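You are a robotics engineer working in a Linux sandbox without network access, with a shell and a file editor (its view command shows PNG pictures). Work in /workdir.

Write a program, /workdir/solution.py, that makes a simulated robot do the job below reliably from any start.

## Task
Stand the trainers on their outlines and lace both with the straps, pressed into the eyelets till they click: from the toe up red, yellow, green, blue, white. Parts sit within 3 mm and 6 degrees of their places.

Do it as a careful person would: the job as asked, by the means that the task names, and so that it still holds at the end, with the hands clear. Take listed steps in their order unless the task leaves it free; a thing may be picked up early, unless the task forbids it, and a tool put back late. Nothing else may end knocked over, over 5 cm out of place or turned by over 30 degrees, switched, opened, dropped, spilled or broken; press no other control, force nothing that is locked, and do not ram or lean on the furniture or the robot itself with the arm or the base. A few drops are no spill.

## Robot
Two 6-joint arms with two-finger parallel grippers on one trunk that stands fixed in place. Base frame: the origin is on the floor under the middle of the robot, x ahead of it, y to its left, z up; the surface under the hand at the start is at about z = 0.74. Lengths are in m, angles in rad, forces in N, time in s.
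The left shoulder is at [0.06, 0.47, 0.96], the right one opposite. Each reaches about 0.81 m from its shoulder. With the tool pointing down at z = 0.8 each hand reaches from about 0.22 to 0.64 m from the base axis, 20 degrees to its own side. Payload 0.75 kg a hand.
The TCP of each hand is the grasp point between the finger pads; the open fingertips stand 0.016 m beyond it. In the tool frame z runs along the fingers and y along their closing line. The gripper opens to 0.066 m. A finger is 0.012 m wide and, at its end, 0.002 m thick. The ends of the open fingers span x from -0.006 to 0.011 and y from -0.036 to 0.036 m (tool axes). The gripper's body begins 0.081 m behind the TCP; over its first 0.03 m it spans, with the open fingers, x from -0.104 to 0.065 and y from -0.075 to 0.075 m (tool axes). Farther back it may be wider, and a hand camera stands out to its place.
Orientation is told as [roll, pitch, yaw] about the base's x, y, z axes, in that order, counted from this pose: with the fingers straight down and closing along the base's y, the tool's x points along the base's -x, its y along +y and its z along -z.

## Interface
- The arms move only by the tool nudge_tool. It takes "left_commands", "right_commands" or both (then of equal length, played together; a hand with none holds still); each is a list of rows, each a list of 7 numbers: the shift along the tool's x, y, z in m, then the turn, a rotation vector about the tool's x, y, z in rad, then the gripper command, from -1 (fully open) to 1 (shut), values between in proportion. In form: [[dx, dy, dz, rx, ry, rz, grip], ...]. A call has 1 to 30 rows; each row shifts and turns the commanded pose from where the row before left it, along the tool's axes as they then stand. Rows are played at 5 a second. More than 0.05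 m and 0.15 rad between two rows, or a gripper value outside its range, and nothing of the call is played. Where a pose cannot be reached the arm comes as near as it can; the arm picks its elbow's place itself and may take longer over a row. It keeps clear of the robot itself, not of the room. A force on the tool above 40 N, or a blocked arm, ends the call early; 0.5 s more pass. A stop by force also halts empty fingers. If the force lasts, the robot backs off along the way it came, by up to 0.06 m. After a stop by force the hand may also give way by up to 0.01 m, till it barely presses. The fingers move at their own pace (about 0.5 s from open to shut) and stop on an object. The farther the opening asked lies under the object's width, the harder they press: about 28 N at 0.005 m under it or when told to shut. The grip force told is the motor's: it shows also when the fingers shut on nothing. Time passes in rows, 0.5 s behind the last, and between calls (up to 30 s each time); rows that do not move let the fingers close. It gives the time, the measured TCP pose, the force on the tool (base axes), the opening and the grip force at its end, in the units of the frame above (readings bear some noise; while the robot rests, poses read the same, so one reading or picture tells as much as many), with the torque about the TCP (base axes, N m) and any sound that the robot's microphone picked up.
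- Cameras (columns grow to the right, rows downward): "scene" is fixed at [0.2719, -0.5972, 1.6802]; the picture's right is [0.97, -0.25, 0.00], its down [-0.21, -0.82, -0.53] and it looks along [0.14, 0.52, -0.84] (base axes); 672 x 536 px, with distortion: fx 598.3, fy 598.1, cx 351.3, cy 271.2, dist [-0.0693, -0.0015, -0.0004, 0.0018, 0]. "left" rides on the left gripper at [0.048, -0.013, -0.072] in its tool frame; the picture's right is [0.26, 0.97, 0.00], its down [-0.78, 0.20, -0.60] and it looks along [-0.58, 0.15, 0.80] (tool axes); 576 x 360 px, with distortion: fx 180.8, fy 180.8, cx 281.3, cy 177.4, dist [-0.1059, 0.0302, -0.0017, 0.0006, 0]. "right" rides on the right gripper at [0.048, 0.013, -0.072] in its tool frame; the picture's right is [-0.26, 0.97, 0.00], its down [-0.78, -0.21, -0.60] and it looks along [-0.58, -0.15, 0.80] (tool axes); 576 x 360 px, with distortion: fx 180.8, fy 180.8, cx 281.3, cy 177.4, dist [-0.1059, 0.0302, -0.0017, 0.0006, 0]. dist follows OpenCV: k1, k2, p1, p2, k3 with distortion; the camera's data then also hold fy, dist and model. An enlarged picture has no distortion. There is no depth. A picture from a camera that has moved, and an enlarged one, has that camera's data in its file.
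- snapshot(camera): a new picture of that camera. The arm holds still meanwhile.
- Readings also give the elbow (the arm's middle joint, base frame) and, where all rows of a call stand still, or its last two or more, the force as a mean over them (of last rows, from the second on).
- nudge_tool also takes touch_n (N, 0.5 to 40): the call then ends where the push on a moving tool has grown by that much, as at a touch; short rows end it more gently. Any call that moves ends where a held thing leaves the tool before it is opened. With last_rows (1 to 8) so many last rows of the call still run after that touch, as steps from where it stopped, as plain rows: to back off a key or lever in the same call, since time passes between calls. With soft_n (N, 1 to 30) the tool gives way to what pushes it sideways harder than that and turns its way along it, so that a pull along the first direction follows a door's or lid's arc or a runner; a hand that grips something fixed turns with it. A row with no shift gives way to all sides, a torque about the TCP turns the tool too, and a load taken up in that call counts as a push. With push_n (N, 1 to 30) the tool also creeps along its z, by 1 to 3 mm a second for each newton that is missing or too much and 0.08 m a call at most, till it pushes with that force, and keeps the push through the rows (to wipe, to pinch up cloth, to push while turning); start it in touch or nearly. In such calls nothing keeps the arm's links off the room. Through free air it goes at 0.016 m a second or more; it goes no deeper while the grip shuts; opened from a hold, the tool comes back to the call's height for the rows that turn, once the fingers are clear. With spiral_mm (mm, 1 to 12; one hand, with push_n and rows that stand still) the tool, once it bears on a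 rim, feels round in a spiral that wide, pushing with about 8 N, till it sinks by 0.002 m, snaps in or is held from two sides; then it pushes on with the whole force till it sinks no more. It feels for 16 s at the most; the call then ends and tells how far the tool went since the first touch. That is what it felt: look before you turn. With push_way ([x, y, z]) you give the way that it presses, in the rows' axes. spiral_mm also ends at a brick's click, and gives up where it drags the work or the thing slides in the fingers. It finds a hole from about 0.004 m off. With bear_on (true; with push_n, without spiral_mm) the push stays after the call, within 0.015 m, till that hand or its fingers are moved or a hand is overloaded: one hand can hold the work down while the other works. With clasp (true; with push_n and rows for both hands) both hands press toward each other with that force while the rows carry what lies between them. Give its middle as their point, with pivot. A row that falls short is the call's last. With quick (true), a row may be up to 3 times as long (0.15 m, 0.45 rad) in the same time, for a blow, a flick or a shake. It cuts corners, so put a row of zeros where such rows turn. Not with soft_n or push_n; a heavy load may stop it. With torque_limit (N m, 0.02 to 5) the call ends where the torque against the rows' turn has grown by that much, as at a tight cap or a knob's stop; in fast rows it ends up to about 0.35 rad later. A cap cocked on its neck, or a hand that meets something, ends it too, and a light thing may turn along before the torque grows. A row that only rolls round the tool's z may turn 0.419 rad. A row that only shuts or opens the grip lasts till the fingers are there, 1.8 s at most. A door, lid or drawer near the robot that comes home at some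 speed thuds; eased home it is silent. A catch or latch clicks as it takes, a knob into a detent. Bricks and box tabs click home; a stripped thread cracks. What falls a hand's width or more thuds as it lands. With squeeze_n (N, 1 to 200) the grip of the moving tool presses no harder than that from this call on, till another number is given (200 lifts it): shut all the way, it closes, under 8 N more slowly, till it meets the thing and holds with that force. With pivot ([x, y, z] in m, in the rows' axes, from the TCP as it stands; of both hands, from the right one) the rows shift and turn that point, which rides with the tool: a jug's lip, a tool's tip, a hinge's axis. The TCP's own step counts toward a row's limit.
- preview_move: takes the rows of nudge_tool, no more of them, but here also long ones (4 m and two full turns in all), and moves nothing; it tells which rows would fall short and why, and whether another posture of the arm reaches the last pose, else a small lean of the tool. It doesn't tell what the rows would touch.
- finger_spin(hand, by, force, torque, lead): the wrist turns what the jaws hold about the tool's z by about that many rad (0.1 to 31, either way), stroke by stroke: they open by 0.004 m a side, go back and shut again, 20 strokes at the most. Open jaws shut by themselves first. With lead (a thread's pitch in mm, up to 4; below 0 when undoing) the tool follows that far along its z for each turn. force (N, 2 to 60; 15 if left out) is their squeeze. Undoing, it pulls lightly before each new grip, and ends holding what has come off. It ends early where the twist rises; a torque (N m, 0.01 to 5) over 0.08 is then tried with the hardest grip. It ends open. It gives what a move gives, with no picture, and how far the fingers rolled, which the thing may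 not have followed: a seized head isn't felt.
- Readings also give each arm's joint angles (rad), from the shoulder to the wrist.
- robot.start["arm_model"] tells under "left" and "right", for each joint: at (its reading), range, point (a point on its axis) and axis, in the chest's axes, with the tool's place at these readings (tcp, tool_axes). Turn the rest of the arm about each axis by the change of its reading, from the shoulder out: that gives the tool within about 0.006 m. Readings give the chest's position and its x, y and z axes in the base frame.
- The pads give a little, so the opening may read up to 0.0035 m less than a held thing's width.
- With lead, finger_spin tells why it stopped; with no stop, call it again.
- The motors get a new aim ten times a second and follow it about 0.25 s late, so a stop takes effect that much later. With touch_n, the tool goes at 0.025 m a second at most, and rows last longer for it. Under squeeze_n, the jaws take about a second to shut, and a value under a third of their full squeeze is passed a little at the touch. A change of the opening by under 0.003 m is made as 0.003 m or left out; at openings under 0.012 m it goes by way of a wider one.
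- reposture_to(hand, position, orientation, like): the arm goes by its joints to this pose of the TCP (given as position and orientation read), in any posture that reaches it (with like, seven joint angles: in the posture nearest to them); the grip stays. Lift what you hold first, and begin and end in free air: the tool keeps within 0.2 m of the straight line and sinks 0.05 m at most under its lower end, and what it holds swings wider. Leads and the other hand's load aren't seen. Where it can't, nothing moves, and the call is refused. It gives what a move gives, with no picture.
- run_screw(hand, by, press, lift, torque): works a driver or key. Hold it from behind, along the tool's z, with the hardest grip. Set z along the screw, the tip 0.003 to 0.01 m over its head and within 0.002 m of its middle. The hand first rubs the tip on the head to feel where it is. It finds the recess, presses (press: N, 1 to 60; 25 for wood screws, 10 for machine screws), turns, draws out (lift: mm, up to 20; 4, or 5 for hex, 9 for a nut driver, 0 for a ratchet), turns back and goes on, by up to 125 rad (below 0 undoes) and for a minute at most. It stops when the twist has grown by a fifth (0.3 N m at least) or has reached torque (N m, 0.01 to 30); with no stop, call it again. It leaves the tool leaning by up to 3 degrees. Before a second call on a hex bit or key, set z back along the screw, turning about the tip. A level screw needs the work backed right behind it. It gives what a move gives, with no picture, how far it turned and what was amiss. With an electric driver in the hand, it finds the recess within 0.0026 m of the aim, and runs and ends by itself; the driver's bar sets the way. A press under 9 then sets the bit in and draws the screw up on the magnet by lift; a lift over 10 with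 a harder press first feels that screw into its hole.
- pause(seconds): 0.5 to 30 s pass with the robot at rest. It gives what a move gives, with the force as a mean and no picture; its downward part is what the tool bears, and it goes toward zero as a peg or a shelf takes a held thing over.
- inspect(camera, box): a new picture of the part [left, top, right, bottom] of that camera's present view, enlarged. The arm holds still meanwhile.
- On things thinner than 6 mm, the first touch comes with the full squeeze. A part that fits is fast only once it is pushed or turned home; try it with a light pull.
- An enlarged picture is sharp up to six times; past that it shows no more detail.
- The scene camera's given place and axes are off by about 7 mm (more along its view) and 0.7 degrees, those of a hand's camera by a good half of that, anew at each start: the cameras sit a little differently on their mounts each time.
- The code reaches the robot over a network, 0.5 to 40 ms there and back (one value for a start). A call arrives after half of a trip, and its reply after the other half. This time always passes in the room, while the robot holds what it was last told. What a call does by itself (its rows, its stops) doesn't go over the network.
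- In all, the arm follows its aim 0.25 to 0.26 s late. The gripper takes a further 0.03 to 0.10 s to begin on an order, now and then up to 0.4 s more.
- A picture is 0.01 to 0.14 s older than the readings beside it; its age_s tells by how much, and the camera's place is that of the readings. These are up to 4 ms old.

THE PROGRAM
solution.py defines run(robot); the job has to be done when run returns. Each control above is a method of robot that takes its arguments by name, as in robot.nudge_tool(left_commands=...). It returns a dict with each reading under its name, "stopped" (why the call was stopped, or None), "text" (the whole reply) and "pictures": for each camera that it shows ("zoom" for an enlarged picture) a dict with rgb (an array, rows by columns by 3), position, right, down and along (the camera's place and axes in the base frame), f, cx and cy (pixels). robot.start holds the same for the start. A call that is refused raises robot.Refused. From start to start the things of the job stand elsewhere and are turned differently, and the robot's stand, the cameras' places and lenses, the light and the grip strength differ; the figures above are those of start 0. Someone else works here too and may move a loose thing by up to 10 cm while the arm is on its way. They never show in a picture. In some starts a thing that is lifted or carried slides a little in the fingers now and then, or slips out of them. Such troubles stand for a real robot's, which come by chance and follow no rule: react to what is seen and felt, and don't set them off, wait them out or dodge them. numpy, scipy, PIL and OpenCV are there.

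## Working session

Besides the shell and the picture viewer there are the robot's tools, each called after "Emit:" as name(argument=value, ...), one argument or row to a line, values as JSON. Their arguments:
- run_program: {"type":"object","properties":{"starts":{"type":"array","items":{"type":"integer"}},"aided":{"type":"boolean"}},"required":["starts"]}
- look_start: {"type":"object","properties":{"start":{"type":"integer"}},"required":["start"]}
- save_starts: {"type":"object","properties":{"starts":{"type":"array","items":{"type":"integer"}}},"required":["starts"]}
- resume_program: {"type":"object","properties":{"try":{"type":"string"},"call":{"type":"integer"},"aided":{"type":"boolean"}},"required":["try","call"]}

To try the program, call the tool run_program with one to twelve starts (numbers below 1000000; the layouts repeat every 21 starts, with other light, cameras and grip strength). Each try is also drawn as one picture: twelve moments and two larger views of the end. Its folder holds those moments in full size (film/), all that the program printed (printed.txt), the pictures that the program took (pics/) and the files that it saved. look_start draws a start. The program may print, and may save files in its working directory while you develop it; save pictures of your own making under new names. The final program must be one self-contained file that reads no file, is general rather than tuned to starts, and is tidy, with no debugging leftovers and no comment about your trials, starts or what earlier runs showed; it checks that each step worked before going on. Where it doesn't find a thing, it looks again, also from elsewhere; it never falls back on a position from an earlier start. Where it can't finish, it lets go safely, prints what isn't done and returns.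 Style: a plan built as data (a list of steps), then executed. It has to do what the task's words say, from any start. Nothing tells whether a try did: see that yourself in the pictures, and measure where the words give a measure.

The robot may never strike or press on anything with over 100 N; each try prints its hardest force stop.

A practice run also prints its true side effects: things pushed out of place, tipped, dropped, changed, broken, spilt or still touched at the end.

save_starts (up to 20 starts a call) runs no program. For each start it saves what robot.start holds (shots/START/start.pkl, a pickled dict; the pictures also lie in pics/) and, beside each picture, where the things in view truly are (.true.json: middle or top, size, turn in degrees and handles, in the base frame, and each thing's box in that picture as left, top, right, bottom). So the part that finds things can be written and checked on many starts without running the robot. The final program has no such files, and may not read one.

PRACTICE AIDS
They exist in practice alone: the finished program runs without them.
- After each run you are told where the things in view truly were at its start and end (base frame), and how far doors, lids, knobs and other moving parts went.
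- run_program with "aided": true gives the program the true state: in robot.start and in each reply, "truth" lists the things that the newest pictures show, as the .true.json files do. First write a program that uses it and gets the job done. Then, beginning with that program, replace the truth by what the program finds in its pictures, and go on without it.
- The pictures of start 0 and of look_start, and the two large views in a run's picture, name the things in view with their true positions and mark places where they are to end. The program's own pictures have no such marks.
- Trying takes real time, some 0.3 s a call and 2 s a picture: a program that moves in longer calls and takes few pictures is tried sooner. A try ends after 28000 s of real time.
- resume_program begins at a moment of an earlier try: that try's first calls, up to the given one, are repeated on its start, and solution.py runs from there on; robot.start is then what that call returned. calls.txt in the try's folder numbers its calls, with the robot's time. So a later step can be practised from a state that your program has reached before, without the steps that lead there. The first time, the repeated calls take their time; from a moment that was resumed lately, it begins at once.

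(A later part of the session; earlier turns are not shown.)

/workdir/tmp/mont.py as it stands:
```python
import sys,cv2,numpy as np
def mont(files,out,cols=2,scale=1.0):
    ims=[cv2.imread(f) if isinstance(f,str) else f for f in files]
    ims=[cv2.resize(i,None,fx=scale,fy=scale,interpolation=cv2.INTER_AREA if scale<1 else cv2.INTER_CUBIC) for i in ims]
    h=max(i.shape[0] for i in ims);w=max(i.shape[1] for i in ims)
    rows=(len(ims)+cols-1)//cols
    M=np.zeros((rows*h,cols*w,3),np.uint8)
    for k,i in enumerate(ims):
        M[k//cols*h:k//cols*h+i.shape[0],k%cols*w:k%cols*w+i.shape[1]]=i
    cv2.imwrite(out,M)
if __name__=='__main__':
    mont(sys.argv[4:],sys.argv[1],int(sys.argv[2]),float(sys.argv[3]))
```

```bash
cd /workdir; cat src/75_grasps.py src/90_main.py; cat tmp/prop.py
```

```text
# ------------------------------------------------------------------ grasps

class Grasp:
    """Where the tip goes in a strap's axes, and where it sits once the fingers have shut.

    A grasp that laces can carry the strap straight into the eyelets; with any
    other the strap is first laid where such a grasp is possible.
    """

    def __init__(self, held, width, laces=False, cost=0.0, askew=(0, 0)):
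        self.held, self.width, self.laces, self.cost = held, width, laces, cost
        yaw, roll = askew
        self.tip = pose(rot(Y * yaw) @ held[:3, :3] @ rot(X * roll), held[:3, 3])


def slanted(slant, flip):
    """A tip that closes along a strap, slanted from over it toward its side, and its pad's points in millimetres."""
    low = 4.95 * abs(np.cos(slant)) - 4.07
    tip = frame([0, -np.sin(slant), -np.cos(slant)], flip * X, [0, low * MM, 0])
    back, across = np.mgrid[0:12:25j, 0:1:41j].reshape(2, -1)
    pad = np.c_[(9.9 + 0.538 * back) * across - 4.95 - 0.339 * back, 0 * back, -back]
    return tip, carry(tip, pad * MM).T / MM


def by_the_ends(slant, flip):
    """Pinch the block's ends just above the band."""
    tip, (_, y, z) = slanted(slant, flip)
    band = 6.6 + 1.7 * np.sqrt(np.maximum(1 - (y / 3.23) ** 2, 0))
    return shift(Z * MM * ((band - z)[abs(y) < 3.23].max() + 0.2)) @ tip


def by_the_pin(x, slant, flip):
    """Pinch a pin of a lying strap just under its head."""
    tip, (_, y, z) = slanted(slant, flip)
    return shift([x, 0, -MM * (z[abs(y) < 3.9].max() + 0.3)]) @ tip


def across_the_block(down, closing, lean):
    """Pinch two long faces of the block, leaning along the strap."""
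    depth = 4.07 - 4.95 * abs(np.sin(lean)) if down[1] else 1.5
    return frame(down * np.cos(lean) + X * np.sin(lean), closing,
                 BLOCK + MM * (down * depth + X * 2.5 * np.sin(lean)))


def by_the_band(end, flip, lean):
    """Pinch the band of a lying strap between the block and a head."""
    slope = rot(Y * end * 12 * DEG)
    return frame(slope @ [np.sin(lean), -np.cos(lean), 0], flip * slope[:, 2],
                 MM * np.array([15 * end, 4.95 * abs(np.sin(lean)) - 4.07, 5.5]))


def all_grasps(colour):
    length, width, height = 2 * BLOCK_HALF
    grasps = [Grasp(by_the_ends(slant * DEG, flip), length, True, cost) for slant, flip, cost in (
        (54, 1, 0), (50, 1, 0.01), (60, 1, 0.02), (46, 1, 0.03), (66, 1, 0.1), (54, -1, 0.15), (46, -1, 0.2))]
    for flip in (1, -1):
        plain = [(by_the_ends(slant * DEG, flip), length, 0.0008 * abs(slant - 75))
                 for slant in (0, 25, 44, 54, 66, 78, 90, 102)]
        for lean in (0, -15, 15, -28, 28, -38, 38, -46, 46):
            plain += [(across_the_block(-Y, flip * Z, lean * DEG), height, 0.0008 * abs(lean)),
                      (across_the_block(-Z, flip * Y, lean * DEG), width, 0.0008 * abs(lean)),
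                      (across_the_block(Z, flip * Y, lean * DEG), width, 0.0008 * abs(lean))]
        plain += [(by_the_band(end, flip, lean * DEG), 3.4 * MM, 0.15 + 0.002 * abs(lean))
                  for end in (1, -1) for lean in (0, -12, 12)]
        plain += [(by_the_pin(end * PIN_SPAN[colour] / 2, slant * DEG, flip), 2.9 * MM, 0.15 + 0.001 * abs(slant - 95))
                  for end in (1, -1) for slant in (60, 70, 90, 105, 120, 135)]
        grasps += [Grasp(held, size, False, 0.3 + cost + (abs(yaw) + (1.5 if size > 3 * MM else 4) * abs(roll)) / 100,
                         (yaw * DEG, roll * DEG))
                   for held, size, cost in plain for yaw in (0, -15, 15) for roll in (0, -10, 10)]
    return grasps


GRASPS = {colour: all_grasps(colour) for colour in COLOURS}
FORKS = [Grasp(turned(np.eye(4), Y * lean * DEG) @ frame(-Z, flip * Y, Z * 2.2 * MM), 2 * BLOCK_HALF[1],
               cost=0.04 * abs(lean)) for lean in (0, -15, 15, -25, 25) for flip in (1, -1)]
POKES = [Grasp(frame(downward(slant * DEG, 90 * DEG), flip * Z, [0, -BLOCK_HALF[1], 12 * MM]), 0)
         for slant in (69, 58, 80) for flip in (1, -1)]
HALF_TURN = pose(rot(Z * np.pi))
PLAY = 0.01


def finger_corners(opening, backs):
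    """The corners of both fingers at these distances behind their ends."""
    return np.vstack([lump[4:] for back in backs for lump in finger_solid(opening, back).lumps])


REACHING = np.vstack([HAND, finger_corners(0.026, (0.035, 0.05, 0.065, 0.08))])
FINGER_ENDS = {width: finger_corners(width + PLAY, (0, 0.005, 0.01, 0.016, 0.024, 0.035))
               for width in {grasp.width for grasp in GRASPS[COLOURS[0]]}}


# ----------------------------------------------------------------- the job

class Cell:
    """The robot and what it knows of the table; its public methods are the steps of the plan."""

    def __init__(self, robot):
        self.robot = robot
        self.arms = {name: Arm(robot, name) for name in SIDES}
        self.trainers = {"left": Trainer(self, self.arms["right"]),
                         "right": Trainer(self, self.arms["left"])}
        self.straps = {(side, colour): Strap(self.trainers[side], colour) for side in SIDES for colour in COLOURS}
        self.scene = self.board = self.ground = None

    def park(self, but=None):
        """Draw the arms back from the table."""
        for _ in range(5):
            moves = [(arm, arm.way_to(arm.parked)) for arm in self.arms.values()
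                     if arm is not but and gap(arm.tip, arm.parked) > 0.05]
            if not moves:
                return
            together(*moves)
        raise Failed("an arm could not be drawn back")

    def survey(self, afresh=True):
        """Look the table over with the scene camera."""
        if afresh or self.scene is None:
            self.park()
            scene = survey(self.robot)
            if self.board is None:
                self.board = spot_board(scene)
            if self.board is None:
                raise Failed("the board was not seen")
            self.scene, self.ground = scene, Ground(scene, self.board)
        return self.scene

    def calibrate(self):
        """Learn where the hands' cameras sit."""
        for y in (0.3, 0.15, 0.36, 0.22):
            unknown = [arm for arm in self.arms.values() if not arm.calibrated]
            for arm in unknown:
                arm.set_opening(FULL_OPENING)
            if unknown:
                together(*[(arm, arm.way_to(frame(-Z, Y, [0.25, arm.side * y, 0.95]))) for arm in unknown])
            for arm in unknown:
                arm.calibrated = find_fingers(arm)
        if not all(arm.calibrated for arm in self.arms.values()):
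            raise Failed("the fingertips were not seen")

    def trainer(self, side):
        """A trainer, with the other arm out of the way."""
        self.park(but=self.trainers[side].arm)
        return self.trainers[side]

    def measure(self, side):
        self.trainer(side).measure()

    def stand(self, side):
        self.trainer(side).stand()

    @property
    def pops(self):
        return sum(arm.pops for arm in self.arms.values())

    def has_popped(self):
        """Whether, by the sounds heard, fewer straps are fast than have been laced."""
        return sum(trainer.arm.clicks - len(trainer.laced) for trainer in self.trainers.values()) < 0

    def missing(self, side):
        """The colours that were laced into a trainer but are not seen there."""
        trainer = self.trainer(side)
        if trainer.laced and not trainer.view():
            raise Failed(f"the {trainer.name} cannot be viewed")
        return [colour for colour in COLOURS if colour in trainer.laced and not self.straps[side, colour].is_seated()]

    def mend(self, side):
        """Lace again what is seen to have come out of a trainer; after a pop that leaves no sign, press each strap."""
        trainer, missing, pops = self.trainers[side], self.missing(side), self.pops
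        for colour in missing + [colour for colour in trainer.laced[::-1] if colour not in missing]:
            if self.pops == pops and (colour in missing or self.has_popped()):
                trainer.laced.remove(colour)
                self.straps[side, colour].lace()

    def recover(self, side):
        """Mend the trainers, this one first, till that is done without a further pop."""
        for _ in range(8):
            pops = self.pops
            for suspect in sorted(SIDES, key=lambda other: other != side):
                if self.pops == pops and self.has_popped():
                    self.mend(suspect)
            if self.pops == pops:
                for trainer in self.trainers.values():
                    trainer.arm.clicks = len(trainer.laced)
                return
        raise Failed("straps keep popping out")

    def lace(self, side, colour):
        """Lace a trainer up to this colour, from the toe; what pops out meanwhile comes first."""
        for _ in range(8):
            self.recover(side)
            due = [each for each in COLOURS[:COLOURS.index(colour) + 1] if each not in self.trainer(side).laced]
            if not due:
                return
            self.straps[side, due[0]].lace()
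        raise Failed("straps keep popping out")

    def inspect(self, side):
        """See that a trainer is on its outline with all its straps in."""
        trainer = self.trainers[side]
        self.lace(side, COLOURS[-1])
        if self.missing(side):
            self.mend(side)
            raise Failed(f"not all straps are seen in the eyelets of the {trainer.name}")
        if not trainer.is_home():
            raise Failed(f"the {trainer.name} has left its outline")


SIDES = ("left", "right")
PLAN = [
    ("calibrate",),
    ("survey",),
    *[(action, side) for side in SIDES for action in ("measure", "stand")],
    ("survey",),
    *[("lace", side, colour) for colour in COLOURS for side in SIDES],
    *[("inspect", side) for side in SIDES],
]
ATTEMPTS = 3


def carry_out(cell, action, *arguments):
    """Do one step of the plan, letting go after each failure; None if it has worked, else what went wrong."""
    for _ in range(ATTEMPTS):
        problem = attempt(getattr(cell, action), *arguments)
        if problem is None:
            break
        for arm in cell.arms.values():
            attempt(arm.let_go)
    return problem


def run(robot):
    cell, given_up = Cell(robot), set()
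    for task in PLAN:
        concerned = set(task[1:2] or SIDES)
        problem = "an earlier step failed" if concerned <= given_up else carry_out(cell, *task)
        if problem:
            given_up |= concerned
            print("Not done:", " ".join(task), "-", problem)
    problem = carry_out(cell, "park")
    if problem:
        print("Not done: park -", problem)
    elif not given_up:
        print("Both trainers stand on their outlines and are laced.")
import sys,glob,json,time; sys.path.insert(0,'/workdir/dev')
from hooks import *; from tracer import where
S=load()
def pic(run,n):
    f=f'/workdir/runs/{run}/pics/{n:03d}_zoom'; d=json.load(open(f+'.json')); d['rgb']=cv2.imread(f+'.png')[...,::-1].copy(); return S.Picture(d,S.camera_pose(d))
PROP=np.array(S.at_rest(S.TABLE+0.03,range(0,360,45),(35,50,65),range(0,360,15)))
ims=[]
for n in map(int,sys.argv[1:]):
    p=pic('084_start1020',n); near=np.array([0.483,-0.17,0.75])
    for name,R in(('old',S.FALLEN),('prop',PROP)):
        t=time.time(); sp=S.spot_straps(p,'red',near,0.09,R)
        if not sp: print(n,name,'none'); ims.append(cv2.resize(p.rgb[...,::-1],(384,240))); continue
        f=max((S.fit_resting(p,'red',g,True) for _,g in sp[:3]),key=lambda f:f.support); f=S.fit_resting(p,'red',[f.pose],True)
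        print(n,name,f'{sp[0][0]:.2f} sup {f.support:.2f}/{f.count}',where(S,f.pose),'x',f.pose[:3,0].round(2),f'{time.time()-t:.1f}s')
        ims.append(cv2.resize(overlay(S,p,[(S.STRAPS['red'],f.pose)],'',False),(384,240)))
ims+=[0*ims[0]]*(-len(ims)%4)
cv2.imwrite('/workdir/tmp/m.png',np.vstack([np.hstack(ims[i:i+4]) for i in range(0,len(ims),4)]))
```

```bash
cd /workdir; cat tmp/rank.py; cat dev/e6.py; cat dev/hooks.py | head -80; cat dev/ed.py; ls runs | tail -30; ls tmp/rp | head
```

```text
import sys,glob,pickle; sys.path.insert(0,'/workdir/dev')
import e6; from e6 import *
run,ck=sys.argv[1:3]
f=glob.glob(f'/workdir/runs/{run}/ck{ck}*')[0]; c,k=pickle.load(open(f,'rb')); r=Rec(None,run,10**6); r.k=int(f.split('call')[1].split('_')[0]); attach(c,r)
def cf(s,options):
    o=sorted((x for x in options if x[0]<np.inf),key=lambda x:x[0]); pickle.dump((c_copy(),),open('st.pkl','wb')) if 0 else 0
    for x in o[:int(sys.argv[3])]:
        t=x[1][0]; print(f'{x[0]:.2f}',gname(S,x[3]),'z',t[:3,2].round(2),'x',t[:3,0].round(2),'elbow',s.arm.joints_for(t)[2].round(2),s.arm.joints_for(t@S.shift(-S.Z*.045))[2].round(2),'trouble',round(s.trouble(t),2))
    raise Stop
S.Strap.cheapest_free=cf
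try: getattr(c,S.PLAN[k][0])(*S.PLAN[k][1:])
except Stop: pass
import sys,os,copy,ctypes; sys.path.insert(0,'/workdir/dev'); ctypes.CDLL('libc.so.6').mallopt(-3,1<<20)
from hooks import *; from tracer import *
S=load(); instrument_straps(S,*instrument(S))
S.Picture.__getstate__=lambda p:dict(p.__dict__,layers={})
def attach(c,robot):
    c.robot=robot
    for a in c.arms.values(): a.robot=robot
def checkpoint(c,k,task=()):
    robot=c.robot; r=robot.pause(seconds=0.5)
    attach(c,None); pickle.dump((c,k),open(f'ck{k:02d}_call{robot.k}_t{r["t"]:.2f}.pkl','wb')); attach(c,robot)
    print('== checkpoint',k,'call',robot.k,'t',r['t'],*task,flush=True); return r['t']
class Stop(BaseException): pass
def attempt(f,*a):
    import traceback
    try: f(*a)
    except S.Failed as e: print('ATTEMPT FAILED',e); return str(e)
    except Exception as e: print('ATTEMPT Error',traceback.format_exc()[-900:]); return repr(e)
S.attempt=attempt
note=S.Arm.note
def capped(a,r):
    note(a,r)
    if r['t']>LIMIT[0]: raise Stop
S.Arm.note=capped; LIMIT=[1e9]
def resume(robot):
    if robot.start['t']==0: return S.Cell(Rec(robot)),0
    fs=sorted(glob.glob(f'/workdir/runs/*_start{os.getcwd().split("start")[-1]}/ck*_t*.pkl'),key=lambda f:(round(abs(float(f.split('_t')[-1][:-4])-robot.start['t']),2),f))
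    print('resuming from',fs[0],robot.start['t']); c,k=pickle.load(open(fs[0],'rb')); attach(c,Rec(robot)); c.robot.k=int(fs[0].split('call')[1].split('_')[0])
    return c,k
@guarded
def run(robot,upto=99,step_limit=600):
    c,k=resume(robot); t=robot.start['t']
    try:
        for i,task in enumerate(S.PLAN[:upto]):
            if i<k: continue
            LIMIT[0]=t+step_limit; problem=S.carry_out(c,*task)
            if problem:
                print('STEP FAILED',task,problem)
                if task[0]!='inspect': break
            t=checkpoint(c,i+1,task)
    except Stop: print('STEP FAILED: too long',task)
    LIMIT[0]=1e9; c.survey(); import resource; u=resource.getrusage(0); print('RSS MB',u.ru_maxrss//1024,'cpu',u.ru_utime)
"""development hooks: save pictures with overlays, log moves"""
import sys,glob,types,pickle,time,cv2,numpy as np
np.set_printoptions(precision=4,suppress=True,linewidth=200)
def load(upto='99'):
    m=types.ModuleType('S'); sys.modules['S']=m
    src=''.join(open(f).read() for f in sorted(glob.glob(__import__('os').environ.get('SRC','/workdir/src')+'/*.py')) if f.split('/')[-1][:2]<=upto)
    exec(compile(src,'/workdir/tmp/built.py','exec'),m.__dict__)
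    try: open('/workdir/tmp/built.py','w').write(src)
    except OSError: pass
    return m
N=[0]
def overlay(S,pic,items,name,save=True):
    im=pic.rgb[...,::-1].copy()
    for shape,where in items:
        P,n=shape.outline(pic,where)
        uv=pic.project(S.carry(where,P))
        for u in uv[pic.shows(uv)]: cv2.circle(im,tuple((u*8).astype(int)),5,(255,0,255),-1,cv2.LINE_AA,3)
    N[0]+=1
    if save: cv2.imwrite(f'o{N[0]:03d}_{name}.jpg',im,[1,90])
    return im
def six(S,a,b):
    d=S.between(a,b); return f'{(d[:3]*1e3).round(1)} {np.degrees(d[3:]).round(1)}'
def truthT(S,t,flip=1):
    R=S.rot(S.Z*np.radians(t['yaw']))@(S.rot(S.X*flip*np.pi/2) if t['tilt']>45 else np.eye(3))
    return S.pose(R,np.array(t['centre'])-R@[0,0,.0032])
class Rec:
    """records every call; optionally replays the first n calls of an earlier record"""
    def __init__(s,robot,replay=None,n=0):
        s.robot=robot; s.out=open('rec.pkl','wb'); s.k=0; s.n=n; s.Refused=getattr(robot,'Refused',Exception)
        s.old=read_rec(replay) if replay else None
        s.start=unpack(s.old[0][2]) if replay else robot.start
        s.put('start',{},s.start)
    def put(s,name,kw,r):
        if 'pictures' in r: r=dict(r,pictures={c:dict(p,rgb=cv2.imencode('.png',p['rgb'],[cv2.IMWRITE_PNG_COMPRESSION,1])[1]) for c,p in r['pictures'].items()})
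        pickle.dump((name,kw,r),s.out); s.out.flush()
    def __getattr__(s,name):
        def call(**kw):
            s.k+=1
            if s.k<=s.n:
                assert s.old[s.k][0]==name,(s.k,name,s.old[s.k][0]); pickle.dump(s.old[s.k],s.out); return unpack(s.old[s.k][2])
            r=getattr(s.robot,name)(**kw); s.put(name,kw,r); return r
        return call
def unpack(r):
    return dict(r,pictures={c:dict(p,rgb=cv2.imdecode(p['rgb'],1)) for c,p in r['pictures'].items()}) if 'pictures' in r else r
def read_rec(path):
    out=[]; f=open(path if path.endswith('.pkl') else f'/workdir/runs/{path}/rec.pkl','rb')
    while True:
        try: out.append(pickle.load(f))
        except (EOFError,pickle.UnpicklingError): return out
def plot(series,size=(260,200),title=''):
    """series: list of (x,y,bgr)"""
    im=np.full((size[1],size[0],3),255,np.uint8); xs=np.concatenate([s[0] for s in series]); ys=np.concatenate([s[1] for s in series])
    fx=lambda x:(10+(np.array(x)-xs.min())/(np.ptp(xs)+1e-9)*(size[0]-20)).astype(int); fy=lambda y:(size[1]-15-(np.array(y)-ys.min())/(np.ptp(ys)+1e-9)*(size[1]-35)).astype(int)
    cv2.line(im,(int(fx(0)),0),(int(fx(0)),999),(200,)*3); cv2.line(im,(0,int(fy(0))),(999,int(fy(0))),(200,)*3)
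    for x,y,c in series:
        for u,v in zip(fx(x),fy(y)): cv2.circle(im,(int(u),int(v)),2,c,-1)
    cv2.putText(im,f'{title} y {ys.min():.1f}..{ys.max():.1f}',(2,11),0,.38,(0,0,0)); cv2.putText(im,f'x {xs.min():.1f}..{xs.max():.1f}',(2,size[1]-3),0,.38,(0,0,0)); cv2.rectangle(im,(0,0),(size[0]-1,size[1]-1),(0,0,0))
    return im
sys.path.insert(0,'/workdir/tmp')
from mont import mont

def guarded(f):
    def g(*a,**k):
        import traceback
        try: f(*a,**k)
        except Exception: print(traceback.format_exc())
        print('\n'*2500)
    return g
class Hybrid:
    """replays a record from call k up to call n, then goes on with the live robot"""
    def __init__(s,run,k,n,robot):
        s.R=read_rec(run); s.k,s.n,s.robot=k,n,robot; s.start=unpack(s.R[0][2]); s.Refused=robot.Refused
    def __getattr__(s,name):
        def call(**kw):
            s.k+=1
            if s.k<=s.n:
                assert s.R[s.k][0]==name,(s.k,name); return unpack(s.R[s.k][2])
            return getattr(s.robot,name)(**kw)
        return call
def sub(p,*pairs):
    p='/workdir/'+p; s=open(p).read()
    for a,b in pairs:
        assert s.count(a)==1,(p,a,s.count(a)); s=s.replace(a,b)
    open(p,'w').write(s)
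def cut(p,a,b,new):
    p='/workdir/'+p; s=open(p).read(); i=s.index(a); j=s.index(b,i) if b else len(s); open(p,'w').write(s[:i]+new+s[j:])
080_start152
081_start1007
081_start1008
081_start1009
081_start1010
081_start1011
081_start1012
081_start1013
081_start1014
081_start1015
082_start1010
083_start101
083_start1010
083_start143
083_start150
083_start32
083_start58
083_start63
083_start97
083_start98
084_start1016
084_start1017
084_start1018
084_start1019
084_start1020
084_start1021
084_start1022
084_start1023
084_start1024
084_start1025
moves.pkl
o001_120s_blue_seek97.jpg
o001_124s_red_seek94.jpg
o001_172s_red_seek96.jpg
o001_479s_yellow_seek68.jpg
o001_532s_blue_seek99.jpg
o001_561s_blue_seek98.jpg
o001_604s_white_seek95.jpg
o001_650s_blue_seek93.jpg
o001_746s_white_seek3.jpg
```

```bash
cd /workdir; cat dev/tracer.py; cat dev/e21.py; cat tmp/lg.sh tmp/odd.sh; cat tmp/build.py
```

```text
"""wrap the program's functions to log and draw what they do"""
from hooks import *
def instrument(S,save=True):
    T=[0.0]
    def wrap(owner,name,after):
        f=getattr(owner,name)
        def g(*a,**k):
            try: r=f(*a,**k)
            except S.Failed as e: print(f'{T[0]:.0f}s',name,'FAILED',e); raise
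            try: m=after(r,*a,**k)
            except Exception as e: m='(tracer: %r)'%e
            if m: print(f'{T[0]:.0f}s',name,m,flush=True)
            return r
        setattr(owner,name,g)
    def note(r,a,reply):
        T[0]=reply['t']
        if reply.get('stopped') or reply.get('heard'): return f"{a.name} {reply.get('heard','')} {(reply['stopped'] or '')[:90]} F {a.force}"
    wrap(S.Arm,'note',note)
    LOG=[]
    def fol(r,a,path,*x,**k):
        LOG.append((a.name,np.array(path),a.aim.copy(),a.joints.copy(),a.lag.copy(),x,k,a.opening)); 
        if save and len(LOG)%10==0: pickle.dump(LOG,open('moves.pkl','wb'))
    wrap(S.Arm,'follow',fol)
    def ov(p,items,name):
        if save: overlay(S,p,items,f'{T[0]:03.0f}s_{name}')
    wrap(S,'find_fingers',lambda r,a:f'{a.name} {r} {(a.mount[:3,3]*1e3).round(1)}')
    def sv(r,robot):
        if save: N[0]+=1; cv2.imwrite(f'o{N[0]:03d}_scene.jpg',r.rgb[...,::-1]); pickle.dump(dict(rgb=r.rgb,f=r.f,cx=r.centre[0],cy=r.centre[1],pose=r.pose,hidden=r.hidden),open(f'scene{N[0]:03d}.pkl','wb'))
    wrap(S,'survey',sv)
    wrap(S,'spot_board',lambda r,p:'None' if r is None else f'{r[:2,3]} {np.degrees(S.yaw_of(r)):.1f}')
    wrap(S,'fit_eyelets',lambda r,p,e,*a,**k:ov(p,[(e,r.pose)],f'eye{r.support*100:.0f}_{r.count}'))
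    def lo(r,a,O,Tt):
        if not Tt: ov(O[-1].picture,[(S.Outline(a.side>0),O[-1].pose)],'outline')
        else: return f'{np.degrees(a.offsets).round(1)} {r[:3,3]} {np.degrees(S.yaw_of(r)):.1f} n={len(O)}'
    wrap(S,'learn_offsets',lo)
    wrap(S.Trainer,'find',lambda r,t:six(S,t.place,t.pose))
    wrap(S.Trainer,'take',lambda r,t:f'{r} w{t.arm.opening} {t.arm.reply[t.arm.name+"_finger_force"]}N '+six(S,t.pose@t.grasp,t.arm.tip))
    wrap(S.Trainer,'carry_to',lambda r,t,w,*a,**k:f'{r} z{(w[2,3]-t.place[2,3])*1e3:.0f} '+six(S,w,t.pose)+' grip '+six(S,t.pose@t.grasp,t.arm.tip))
    return wrap,ov

def gname(S,g):
    z=g.held[:3,2]; y=g.held[:3,1]
    kind='poke' if g in S.POKES else 'fork' if g in S.FORKS else 'pin' if g.width<.003 else 'band' if g.width<.004 else 'ends' if abs(y[0])>.9 else 'hgt' if abs(y[2])>.9 else 'wid'
    return f"{'L' if g.laces else 'S'}-{kind} slant{np.degrees(np.arctan2(-z[1],-z[2])):.0f} lean{np.degrees(np.arcsin(z[0])):.0f} flip{np.sign(y.sum()):.0f} askew{np.degrees(S.angle(g.held,g.tip)):.0f}"
def where(S,p): return f'{p[:3,3].round(3)} yaw{np.degrees(S.yaw_of(p)):.0f} up{p[:3,2].round(2)}'
def instrument_straps(S,wrap,ov):
    last={'g':S.GRASPS['red'][0]}
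    init=S.Fit.__init__
    def finit(f,picture,shape,stuff,*a,**k):
        init(f,picture,shape,stuff,*a,**k)
        if stuff in S.COLOURS:
            if last.get('fit') is None or last['fit'].picture is not picture or f.support>=last['fit'].support: last['fit']=f
    S.Fit.__init__=finit
    def show(s,name):
        f=last.pop('fit',None)
        if f is None: return 'nofit'
        h=f.picture.hidden; f.picture.hidden=0*h
        ov(f.picture,[(s.solid,f.pose)],f'{s.colour}_{name}{f.support*100:.0f}'); f.picture.hidden=h
        return f'sup {f.support:.2f}/{f.count}'
    wrap(S.Strap,'scene_hints',lambda r,s,a:(last.pop('fit',0),f'{s.name} {[list(p[:2].round(3)) for p in r[:4]]}'.replace('np.float64',''))[1])
    wrap(S,'has_ends',lambda r,*a:None if r else 'False')
    wrap(S.Strap,'confirm',lambda r,s,p,g:f'{r} {show(s,"seek")} '+where(S,s.pose if r else g[0]))
    wrap(S.Strap,'seek_near',lambda r,s,p,*a:None if r else f'False {p.round(3)}')
    pinch=S.Strap.close_in
    def pin(s,g,o):
        last['g']=g; k=s.kerbs.intrusion(S.carry(s.pose@g.tip,S.FINGER_ENDS[g.width]))*1e3 if s.kerbs and g.width else -99
        print(f'   grasp {gname(S,g)} trouble {s.trouble(s.pose@g.tip):.2f} kerb {k:.1f} jams {s.jams}'); return pinch(s,g,o)
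    S.Strap.close_in=pin
    wrap(S.Arm,'shove',lambda r,a,w:f'{w.round(2)} F{a.force}')
    wrap(S.Strap,'track',lambda r,s:f'{r} {show(s,"track")} '+six(S,s.pose@last["g"].tip,s.arm.tip))
    def hold(r,s,*a,**k):
        last['h']=f'{r is not None} w{s.arm.opening*1e3:.1f} {show(s,"hold")} '+six(S,S.inverse(last["g"].held),S.inverse(s.held))
        if 'also' not in k: return last['h']
    wrap(S.Strap,'check_hold',hold)
    wrap(S.Arm,'is_free',lambda r,a,t,*x:None if r else f'False {where(S,t)}')
    wrap(S.Arm,'ease',lambda r,a,w,s:f'{w[2]*1e3:.0f} -> {r*1e3:.1f}' if abs(w[2])>1.5*(abs(w[0])+abs(w[1])) else None)
    for n in ('pinch','lift','lever','withstands_pull','drag'): wrap(S.Strap,n,lambda r,s,*g:f'{r} w{s.arm.opening*1e3:.1f}')
    wrap(S.Strap,'put_aside',lambda r,s:f'{r} {where(S,s.pose)}')
    wrap(S.Strap,'measure',lambda r,s:'None' if r is None else f'{(r[:3]*1e3).round(1)} {np.degrees(r[3:]).round(1)} {"shoe" if s.eyelets_seen else "BLIND"} '+six(S,s.trainer.place,s.trainer.pose)+' hold '+last['h'])
    for n in ('thread','press'): wrap(S.Strap,n,lambda r,s,*a:f'{r} '+six(S,s.seat,s.arm.tip@S.inverse(s.held))+f' F{s.arm.force}')
    def seated(r,s,*a):
        f=last.get('fit'); return f'{s.colour} {r} '+six(S,s.seat,f.pose)+' '+show(s,'seated')
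    wrap(S.Strap,'is_seated',seated)
    wrap(S.Trainer,'way_home',lambda r,t:f'{(r[:2]*1e3).round(1)}')
    wrap(S.Cell,'mend',lambda r,c,side:f'MEND {side} done {c.trainers[side].laced}')
    wrap(S.Cell,'missing',lambda r,c,side:f'{side} {r} clicks {[t.arm.clicks for t in c.trainers.values()]}')
    scan=S.Strap.scan
    def scan2(s,place,radius,probes):
        n=len(list(s.bare_places())); carve=S.Ground.carve
        def cv(g,p,pr):
            b=carve(g,p,pr); im=p.rgb[...,::-1].copy(); im[b==0]//=2; im[...,2][b==0]+=60; N[0]+=1; cv2.imwrite(f'o{N[0]:03d}_scan{radius*100:.0f}.jpg',im); return b
        S.Ground.carve=cv
        try: scan(s,place,radius,probes)
        finally: S.Ground.carve=carve
        print('   SCAN',radius,s.arm.name,'bare places',n,'->',len(list(s.bare_places())))
    S.Strap.scan=scan2
from e6 import *
JOBS={1:[('right','green')],5:[('left','blue')]}
DROP={2:None,6:(0,12,24),9:(0,45,24),10:(-60,0,24),11:(0,-25,45),16:(8,3,12)}
thread=S.Strap.thread
lr=S.Strap.look_round
def look_round(s):
    g=s.cell.ground; old=g.carve
    def carve(p,pr):
        b=old(p,pr); im=p.rgb[...,::-1].copy(); im[b>0,1]=255; cv2.imwrite(f'carve{s.arm.reply["t"]:.0f}.png',im); print('carved'); return b
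    g.carve=carve; lr(s); del g.carve
S.Strap.look_round=look_round
def provoke(d):
    def f(s):
        S.Strap.thread=thread; s.eyelets_missing=True; s.lead_to(12,26,s.arm.travel); s.line_up()
        if d is None:
            s.lead_to(0,1.5,stride=0.003,learn=False); print('PROVOKED loose, clicks',s.arm.clicks); s.arm.release(); s.arm.clicks=0; return True
        s.arm.move(s.seat@S.shift(np.array([0,0,45e-3]))@s.held); s.arm.move(s.seat@S.shift(np.array(d)*1e-3)@s.held); s.check_hold()
        s.arm.work_fingers(0.04); s.arm.work_fingers(0); print('PROVOKED drop'); s.check_hold(); return False
    S.Strap.thread=f
@guarded
def run(robot):
    c,k=resume(robot); n=int(os.getcwd().split('start')[-1])%21; t=robot.start['t']
    if k<7:
        for task in S.PLAN[:7]: S.carry_out(c,*task)
        t=checkpoint(c,7)
    try:
        if n in JOBS:
            S.Cell.has_popped=lambda c:False; LIMIT[0]=t+330
            for side,col in JOBS[n]: c.trainer(side); print('RESULT',side,col,attempt(c.straps[side,col].lace))
        else:
            provoke(DROP[n]); LIMIT[0]=t+300; print('RESULT',S.carry_out(c,'lace','left','red'))
            if DROP[n] is None: print('RESULT',S.carry_out(c,'lace','left','yellow'))
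    except Stop: print('RESULT too long'); return
    LIMIT[0]=1e9; checkpoint(c,8); c.survey()
#!/bin/bash
# lg.sh run from [to] [width]: condensed log
grep -v '^$' /workdir/runs/$1/printed.txt | sed -n "/checkpoint $2 /,/checkpoint ${3:-99} /p" | sed 's/  */ /g; s/\[ /[/g; s/ \]/]/g; s/the force on the tool passed its limit at \([0-9]*\) N (the readings\?/\1N/; s/stopped in row \([0-9]*\) ([a-z]* hand):/stop r\1/; s/; the commanded pose is now the//' | cut -c1-${4:-150}
#!/bin/bash
# odd.sh runs: one line per step that had hiccups
for r in "$@"; do grep -av '^$' /workdir/runs/$r/printed.txt | python3 -c "
import sys,re
ev=[];t0=0;out=[]
for l in sys.stdin:
    l=re.sub(' +',' ',l.strip())
    if l.startswith('== checkpoint'):
        w=l.split(); t=float(w[6])
        if ev: out.append(f'  {w[2]} {\" \".join(w[7:])} {t-t0:.0f}s: '+' '.join(ev))
        ev=[];t0=t; continue
    for pat,tag in (('pinch False','PINCH'),('lift False','LIFT'),('track False','trk'),('withstands_pull False','PULL'),('thread False','THREAD'),('seek_near False','seek'),('lever','lever'),('poke','poke'),('left the tool','LEFT'),('thud','THUD'),(' pop','POP'),('FAILED','FAILED'),('Error','ERROR'),('stopped in','stop'),('BLIND','blind'),('take False','TAKE'),('set_down False','SETDOWN'),('is_seated [a-z]+ False','NOTSEATED'),('check_hold False','GONE'),('out of reach','REACH'),('MEND','MEND')):
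        if re.search(pat,l): ev.append(tag)
print('$r',f'{t0:.0f}s',' '.join(ev)); print('\n'.join(o[:170] for o in out))
"; done
import glob,ast,re,collections
text='\n\n\n'.join(open(f).read().strip('\n') for f in sorted(glob.glob('/workdir/src/*.py')))+'\n'
open('/workdir/solution.py','w').write(text)
t=ast.parse(text)
defs=collections.Counter()
for n in ast.walk(t):
    if isinstance(n,(ast.FunctionDef,ast.ClassDef)): defs[n.name]+=1
for n in t.body:
    if isinstance(n,ast.Assign):
        for x in ast.walk(n.targets[0]):
            if isinstance(x,ast.Name): defs[x.id]+=1
for n in ast.walk(t):
    if isinstance(n,ast.Attribute) and isinstance(n.ctx,ast.Store): defs[n.attr]+=1
print('maybe unused:',[k for k,v in defs.items() if len(re.findall(r'\b'+k+r'\b',text))<=v and not k.startswith('__')])
print('lines',text.count('\n'),'long',[i+1 for i,l in enumerate(text.split('\n')) if len(l)>120])
print('io:',re.findall(r'open\(|pickle|imread|imwrite|import sys|import os|print\(',text))
```

```bash
cd /workdir; sed -n 1,400p src/40_arm.py
```

```text
# -------------------------------------------------------------------- arms

MOVING_JOINTS = [0, 1, 3, 4, 5, 6]
AT_REST = np.diag([-1.0, 1, -1])
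SCATTER = np.array([1.0, 1.8, 3.0, 3.5, 3.0, 3.5]) * 1e-3
STIFFNESS = np.array([150.0, 205, 205, 45, 50, 10])
ROOM = np.array([0.2, 0.1, 0.55, 0.3, 0.25, 0.25])
ROW_SHIFT, ROW_TURN, MOST_ROWS = 0.048, 0.145, 30


class Arm:
    """One arm: its kinematics, its calibration and what it was last told.

    Poses are true poses of the tip.  The joints' readings are off by constant
    angles, which are learned from pictures; they also trail their aim by a
    sag plus friction, which is learned from every free move.
    """

    def __init__(self, robot, name):
        self.robot, self.name = robot, name
        self.side = 1 if name == "left" else -1
        start = robot.start
        model = start["arm_model"][name]
        points = np.array(model["point"]) + start["chest position"]
        self.shoulder = points[1]
        ends = [points[1], points[3], points[5], np.add(model["tcp"], start["chest position"])]
        self.links = np.linalg.norm(np.diff(ends, axis=0), axis=1)
        upper = points[3] - points[1]
        self.crank = np.arctan2(np.hypot(*upper[:2]), upper[2]) - model["at"][1]
        self.limits = np.array(model["range"])[MOVING_JOINTS].T + [[0.004], [-0.004]]
        self.limits[0, 2] = self.crank + 0.1
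        self.limits[0, 4] = 0.1
        self.offsets, self.calibrated, self.clicks, self.pops = np.zeros(6), False, 0, 0
        self.parked = self.tip_at(np.array([-1.85 * self.side, -0.6, 2.35, 0, 0.95, 0]))
        self.note(start)
        self.aim = self.joints.copy()
        self.grip = -1.0
        self.lens = start["pictures"][name]
        self.mount = inverse(self.tip) @ camera_pose(self.lens)
        self.lag = np.array([[0, -8, 0, 0, 0, 0], [3, 17, 9, 6, 5, 5]]).T * 1e-3
        self.lag_doubt = np.array([np.diag([s, s / 2]) ** 2 for s in self.lag[:, 1]])

    def tool(self, q):
        turn = rot(Z * q[0])
        forearm = turn @ rot(Y * (q[1] + q[2]))
        hand = forearm @ rot(Z * q[3]) @ rot(Y * q[4]) @ rot(Z * q[5])
        ways = np.c_[turn @ rot(Y * (q[1] + self.crank))[:, 2], forearm[:, 2], hand[:, 2]]
        return pose(hand, self.shoulder + ways @ self.links)

    def solve(self, tool, least_bend=0.0):
        """Joint angles for a pose of the tool; the arm stretches toward what is too far."""
        upper, fore, hand = self.links
        wrist = tool[:3, 3] - hand * tool[:3, 2] - self.shoulder
        bend = np.arccos(np.clip((wrist @ wrist - upper ** 2 - fore ** 2) / (2 * upper * fore), -1, np.cos(least_bend)))
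        lean = (np.arctan2(np.hypot(*wrist[:2]), wrist[2])
                - np.arctan2(fore * np.sin(bend), upper + fore * np.cos(bend)))
        waist = np.arctan2(wrist[1], wrist[0])
        r = (rot(Z * waist) @ rot(Y * (lean + bend))).T @ tool[:3, :3]
        return np.array([waist, lean - self.crank, bend + self.crank, np.arctan2(r[1, 2], r[0, 2]),
                         np.arccos(np.clip(r[2, 2], -1, 1)), np.arctan2(r[2, 1], -r[2, 0])])

    def tip_at(self, joints):
        return self.tool(joints + self.offsets) @ TIP

    @property
    def tip(self):
        return self.tip_at(self.joints)

    def joints_for(self, tip):
        return self.solve(tip @ inverse(TIP)) - self.offsets

    def strain(self, tip):
        """How near a pose brings the joints to the ends of their ranges; infinite if beyond."""
        q = self.joints_for(tip)
        room = np.minimum(q - self.limits[0], self.limits[1] - q) / ROOM
        return (np.maximum(1 - room, 0) ** 2).sum() if room.min() > 0 else np.inf

    def reaches(self, tip):
        return self.strain(tip) < np.inf

    def note(self, reply):
        turn = Rotation.from_euler("xyz", reply[self.name + "_orientation"]).as_matrix()
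        self.joints = self.solve(pose(turn @ AT_REST, reply[self.name + "_position"]))
        self.opening = reply[self.name + "_gripper_width"]
        self.force = np.array(reply[self.name + "_contact_force"])
        heard = str(reply.get("heard"))
        self.pops += heard.count("pop")
        self.clicks += heard.count("snap") - heard.count("pop")
        self.reply = reply

    def set_opening(self, opening):
        """Choose the opening that the next rows ask for."""
        self.grip = float(np.clip(1 - 2 * opening / FULL_OPENING, -1, 1))

    def rows_to(self, aims):
        """Rows that lead the commanded pose through these joint angles."""
        rows, last = [], self.aim
        for aim in aims:
            six = between(self.tool(last), self.tool(aim))
            parts = max(np.linalg.norm(six[:3]) / ROW_SHIFT, np.linalg.norm(six[3:]) / ROW_TURN)
            if parts > 1:
                self.aim, before = last, self.aim
                rows += self.rows_to(np.linspace(last, aim, int(parts) + 2)[1:])
                self.aim = before
            else:
                rows.append([*map(float, six), self.grip])
            last = aim
        return rows

    def play(self, aims, **options):
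        """Send the arm through these aims and return the last reply."""
        rows = self.rows_to(aims)
        for first in range(0, len(rows), MOST_ROWS):
            reply = self.robot.nudge_tool(
                **{self.name + "_commands": rows[first:first + MOST_ROWS]}, **options)
            self.note(reply)
            if self.has_lost_aim():
                self.regain_aim()
                return dict(reply, stopped="a pose was out of reach")
            if reply["stopped"]:
                self.aim = self.joints
                return reply
        self.aim = np.array(aims[-1])
        return reply

    def has_lost_aim(self):
        """Whether a row has fallen short, or the elbow has gone through the straight position."""
        return "out of reach" in self.reply["text"] or self.reply[self.name + "_joint angles"][3] < self.crank - 0.02

    def regain_aim(self):
        """Name the commanded pose anew: just above the hand, with the elbow bent."""
        self.aim = self.joints
        aim = self.solve(shift(Z * 0.02) @ self.tool(self.joints), 0.5)
        above = self.tool(aim)
        try:
            self.note(self.robot.reposture_to(
                hand=self.name, position=above[:3, 3].tolist(), like=np.insert(aim, 2, 0).tolist(),
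                orientation=Rotation.from_matrix(above[:3, :3] @ AT_REST).as_euler("xyz").tolist()))
        except self.robot.Refused:
            return
        self.aim = aim

    def follow(self, path, rest=0, learn=True, **options):
        """Move the joints along a path, leading each by as much as it trails."""
        start, last, aims = self.joints, self.joints, []
        for q in path:
            way = np.where(abs(q - last) * len(path) > [4e-4, 4e-4, 6e-4, 3e-3, 1e-3, 3e-3],
                           np.sign(q - last), 0)
            aims.append(np.clip(q + self.lag[:, 0] + way * self.lag[:, 1], *self.limits))
            pace, last = abs(q - last), q
        reply = self.play(aims + aims[-1:] * rest, **options)
        if learn and not reply["stopped"]:
            self.learn_lag(way, pace * 0.5 ** rest, self.joints - start, path[-1] - start)
        return reply

    def learn_lag(self, way, pace, moved, wanted):
        travel = np.linalg.norm(moved)
        for j in range(6):
            size = self.lag[j, 1]
            self.lag_doubt[j] += np.diag([0.12 + min(travel, 1) * 0.6, 0.06 + min(travel, 1) * 0.2]) ** 2 * size ** 2
            if way[j]:
                trail = self.aim[j] - self.joints[j]
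                if abs(wanted[j]) > 1e-3 and moved[j] / wanted[j] < 0.25:
                    trail += way[j] * 0.12 * size
                h = np.array([1, way[j]])
                gain = self.lag_doubt[j] @ h / (h @ self.lag_doubt[j] @ h + (SCATTER[j] + 0.1 * pace[j]) ** 2)
                self.lag[j] += gain * (trail - h @ self.lag[j])
                self.lag_doubt[j] -= np.outer(gain, h @ self.lag_doubt[j])
                self.lag[j, 1] = np.clip(self.lag[j, 1], 1.5e-3, 0.03)

    def line(self, target, stride=0.03, start=None):
        """Joint angles along the straight way to a pose."""
        start = self.tip if start is None else start
        six = between(start, target)
        count = int(max(np.linalg.norm(six[:3]) / stride, np.linalg.norm(six[3:]) / 0.13)) + 1
        return [self.joints_for(start @ step(six * k / count)) for k in range(1, count + 1)]

    def swing(self, target, start=None):
        """Joint angles along the way to a pose on which all joints turn evenly."""
        first = self.joints if start is None else self.joints_for(start)
        last = self.joints_for(target)
        marks = [self.tool(q) for q in np.linspace(first, last, 9)]
        count = max(max(gap(a, b) / 0.042, angle(a, b) / 0.135) for a, b in zip(marks, marks[1:]))
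        return list(np.linspace(first, last, int(8 * count) + 2)[1:])

    def move(self, *targets, stride=0.03, rest=1, **options):
        """Go straight through these poses."""
        path, start = [], self.tip
        for target in targets:
            if not self.reaches(target):
                raise Failed(f"the {self.name} arm cannot reach there")
            path += self.line(target, stride, start)
            start = target
        return self.follow(path, rest, **options)

    def raised(self, tip):
        """The pose straight above this one at which the hand clears all that stands."""
        lowest = min(carry(tip, HAND)[:, 2].min(), tip[2, 3])
        return shift(Z * max(CLEAR - lowest, 0)) @ tip

    def way_to(self, target):
        """Joint angles along the way up, across and down to a pose; in between, the elbow stays bent."""
        up, over = self.raised(self.tip), self.raised(target)
        path = self.line(up, 0.04) if gap(up, self.tip) > 0.005 else []
        path += path[-1:] + [self.joints_for(self.raised(self.tip_at(q))) for q in self.swing(over, up)]
        if gap(over, target) > 0.005:
            path += path[-1:] + self.line(target, 0.035, over)
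        path = np.clip(path, *self.limits)
        for k, q in enumerate(path):
            least = min(self.crank + 0.35, self.joints[2] + 0.06 * (k + 1), path[-1, 2] + 0.06 * (len(path) - k - 1))
            if q[2] < least:
                q[:] = self.solve(self.tool(q), least - self.crank)
        return list(np.clip(path, *self.limits))

    def is_free(self, target, *further):
        """Whether the way to a pose, and on through further ones, keeps clear of the robot itself."""
        way = self.way_to(target)
        tools = [self.tool(q) for q in (self.aim, *way[::-max(len(way) // 8, 1)][::-1],
                                        *map(self.joints_for, further))]
        rows = [[*map(float, between(a, b)), self.grip] for a, b in zip(tools, tools[1:])]
        return "fall short" not in self.robot.preview_move(**{self.name + "_commands": rows})["text"]

    def travel(self, target):
        """Go up, across and down to a pose; near full stretch, friction alone may stop a move."""
        if not self.reaches(target):
            raise Failed(f"the {self.name} arm cannot reach there")
        for _ in range(5):
            start = self.tip
            away = (target - start)[:3, 3]
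            near = angle(start, target) < 0.3 and (np.linalg.norm(away) < 0.06 or np.hypot(*away[:2]) < 0.015)
            stopped = self.follow(self.line(target) if near else self.way_to(target), rest=1)["stopped"]
            if not stopped or "held thing" in stopped:
                return
            if gap(start, self.tip) < 2 * MM:
                break
        raise Failed("a move was stopped: " + stopped)

    def ease(self, way, stride):
        """Move by a shift while in touch with something; how far the tip has come along it."""
        start = self.tip
        self.follow(self.line(shift(way) @ start, stride), rest=1, learn=False)
        return unit(way) @ (self.tip - start)[:3, 3]

    def rest(self):
        """Stay where the hand is, without pressing on anything."""
        self.play([self.joints + self.lag[:, 0]])

    def release(self):
        """Open the fingers a little and draw them back."""
        self.rest()
        self.work_fingers(max(self.opening, 0.012) + 0.009)
        self.ease(-0.025 * self.tip[:3, 2], 0.008)

    def holds(self):
        return self.grip == 1 and self.opening > MM

    def let_go(self):
        """Lower whatever the fingers hold till it rests, and release it."""
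        if self.grip == 1:
            for _ in range(25 if self.holds() else 0):
                if self.ease(-0.012 * Z, 0.006) < 0.004:
                    break
            self.release()

    def leads_for(self, force, joints):
        """By how much the aims must lead the joints for the tip to push with a force."""
        here = self.tip_at(joints)[:3, 3]
        levers = np.array([self.tip_at(joints + d)[:3, 3] - here for d in np.eye(6) * 1e-4]) / 1e-4
        return levers @ force / STIFFNESS

    def shove(self, way):
        """Push harder and harder, short of the arm's stop, till what the tip bears on gives a little."""
        aim, start, force = self.aim, self.tip, 8.0
        for _ in range(10):
            if self.play([aim + self.leads_for(way * force, self.joints)] * 2)["stopped"]:
                force *= 0.8
            else:
                self.note(self.robot.pause(seconds=0.5 + force / 8))
                force = min(force + np.clip(0.6 * (35 - np.linalg.norm(self.force)), -6, 7), 36)
            if gap(self.tip, start) > 0.006:
                break
        self.rest()

    def work_fingers(self, opening):
        """Open or shut without moving; the jolt of a finger's first touch may halt them."""
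        self.set_opening(opening)
        for _ in range(3):
            if not self.play([self.aim])["stopped"]:
                return

    def view(self, point, tilt, azimuth, distance, roll=0.0, lead=17 * DEG):
        """Bring the camera to see a point along a slanted way, by lead clear of the tool's axis."""
        for more in np.arange(0, 50, 5) * DEG:
            way = downward(tilt + more, azimuth)
            turn = frame(way, heading(azimuth + 90 * DEG + roll), point)[:3, :3] @ rot(Y * lead)
            view = pose(turn, point - way * distance - turn @ self.mount[:3, 3])
            view = shift(way * gap(view, self.raised(view)) / way[2]) @ view
            if self.strain(view) < 0.3 and self.is_free(view):
                self.travel(view)
                return True
        return False

    def look(self, points, margin=0.01):
        """An enlarged picture of these points from the hand's camera."""
        data = enlarge(self.robot, self.name, self.lens, self.tip @ self.mount, points, margin)
        picture = Picture(data, self.tip @ self.mount, self.joints)
        picture.hide(finger_solid(self.opening, 0.045), self.tip)
        return picture


def enlarge(robot, camera, lens, where, points, margin):
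    """The camera's data and enlarged picture for a box round these points."""
    local = carry(inverse(where), np.reshape(points, (-1, 3)))
    local = np.vstack([local + margin * d for d in (X, -X, Y, -Y)])
    local[:, 2] = np.maximum(local[:, 2], np.linalg.norm(local[:, :2], axis=1) / 2)
    matrix = np.array([[lens["f"], 0, lens["cx"]], [0, lens.get("fy", lens["f"]), lens["cy"]], [0, 0, 1]])
    uv = cv2.projectPoints(local, np.zeros(3), np.zeros(3), matrix,
                           np.asarray(lens.get("dist", np.zeros(5)), float))[0].reshape(-1, 2)
    size = np.array(lens["rgb"].shape[1::-1])
    low, high = np.clip(uv.min(0), 0, size), np.clip(uv.max(0), 0, size)
    half = size / 2 * np.clip(((high - low) / size).max(), 1 / 6, 1)
    middle = np.clip((low + high) / 2, half, size - half)
    box = [int(round(v)) for v in (*(middle - half), *(middle + half))]
    return robot.inspect(camera=camera, box=box)["pictures"]["zoom"]


def survey(robot):
    """The workspace as the scene camera shows it, pieced together from enlarged pictures."""
    lens = robot.start["pictures"]["scene"]
    where, tile = camera_pose(lens), np.array(lens["rgb"].shape[1::-1])
    f = np.linalg.norm(where[:3, 3] - WORKSPACE.mean(0)) / (0.7 * MM)
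    local = carry(inverse(where), lattice(*WORKSPACE, 0.02))
    uv = local[:, :2] / local[:, 2:] * f
    low, size = uv.min(0), np.ptp(uv, axis=0).astype(int)
    rgb, hidden = np.zeros((*size[::-1], 3), np.uint8), np.ones(size[::-1], np.uint8)
    part = size / np.ceil(size / (0.97 * tile))
    for corner in np.unique(np.minimum((uv - low) // part, np.round(size / part) - 1), axis=0):
        edges = (low + part * (corner + lattice([-0.05] * 2, [1.05] * 2, 2))) / f
        data = enlarge(robot, "scene", lens, where, carry(where, np.c_[edges, np.ones(4)]), 0)
        zoom = f / data["f"]
        warp = np.c_[np.eye(2) * zoom, -low - zoom * np.array([data["cx"], data["cy"]])]
        covered = cv2.warpAffine(np.full(tile[::-1], 255, np.uint8), warp, size) == 255
        rgb[covered], hidden[covered] = cv2.warpAffine(data["rgb"], warp, size)[covered], 0
    picture = Picture(dict(rgb=rgb, f=f, cx=-low[0], cy=-low[1]), where)
    picture.hidden = hidden
    return picture


def together(*moves):
    """Lead both arms through their paths at once; each move is (arm, path)."""
    plans = {arm: [q + arm.lag[:, 0] for q in path] for arm, path in moves}
    rows = {arm: arm.rows_to(aims) for arm, aims in plans.items()}
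    count = max(map(len, rows.values())) + 2
    for arm in rows:
        rows[arm] += [[0.0] * 6 + [arm.grip]] * (count - len(rows[arm]))
    for first in range(0, count, MOST_ROWS):
        reply = arm.robot.nudge_tool(**{arm.name + "_commands": rows[arm][first:first + MOST_ROWS]
                                        for arm in rows})
        for arm in rows:
            arm.note(reply)
            reply = dict(reply, heard=None)
            arm.aim = arm.joints if reply["stopped"] else plans[arm][-1]
        if any(arm.has_lost_aim() for arm in rows):
            for arm in rows:
                arm.regain_aim()
            return
        if reply["stopped"]:
            return
```

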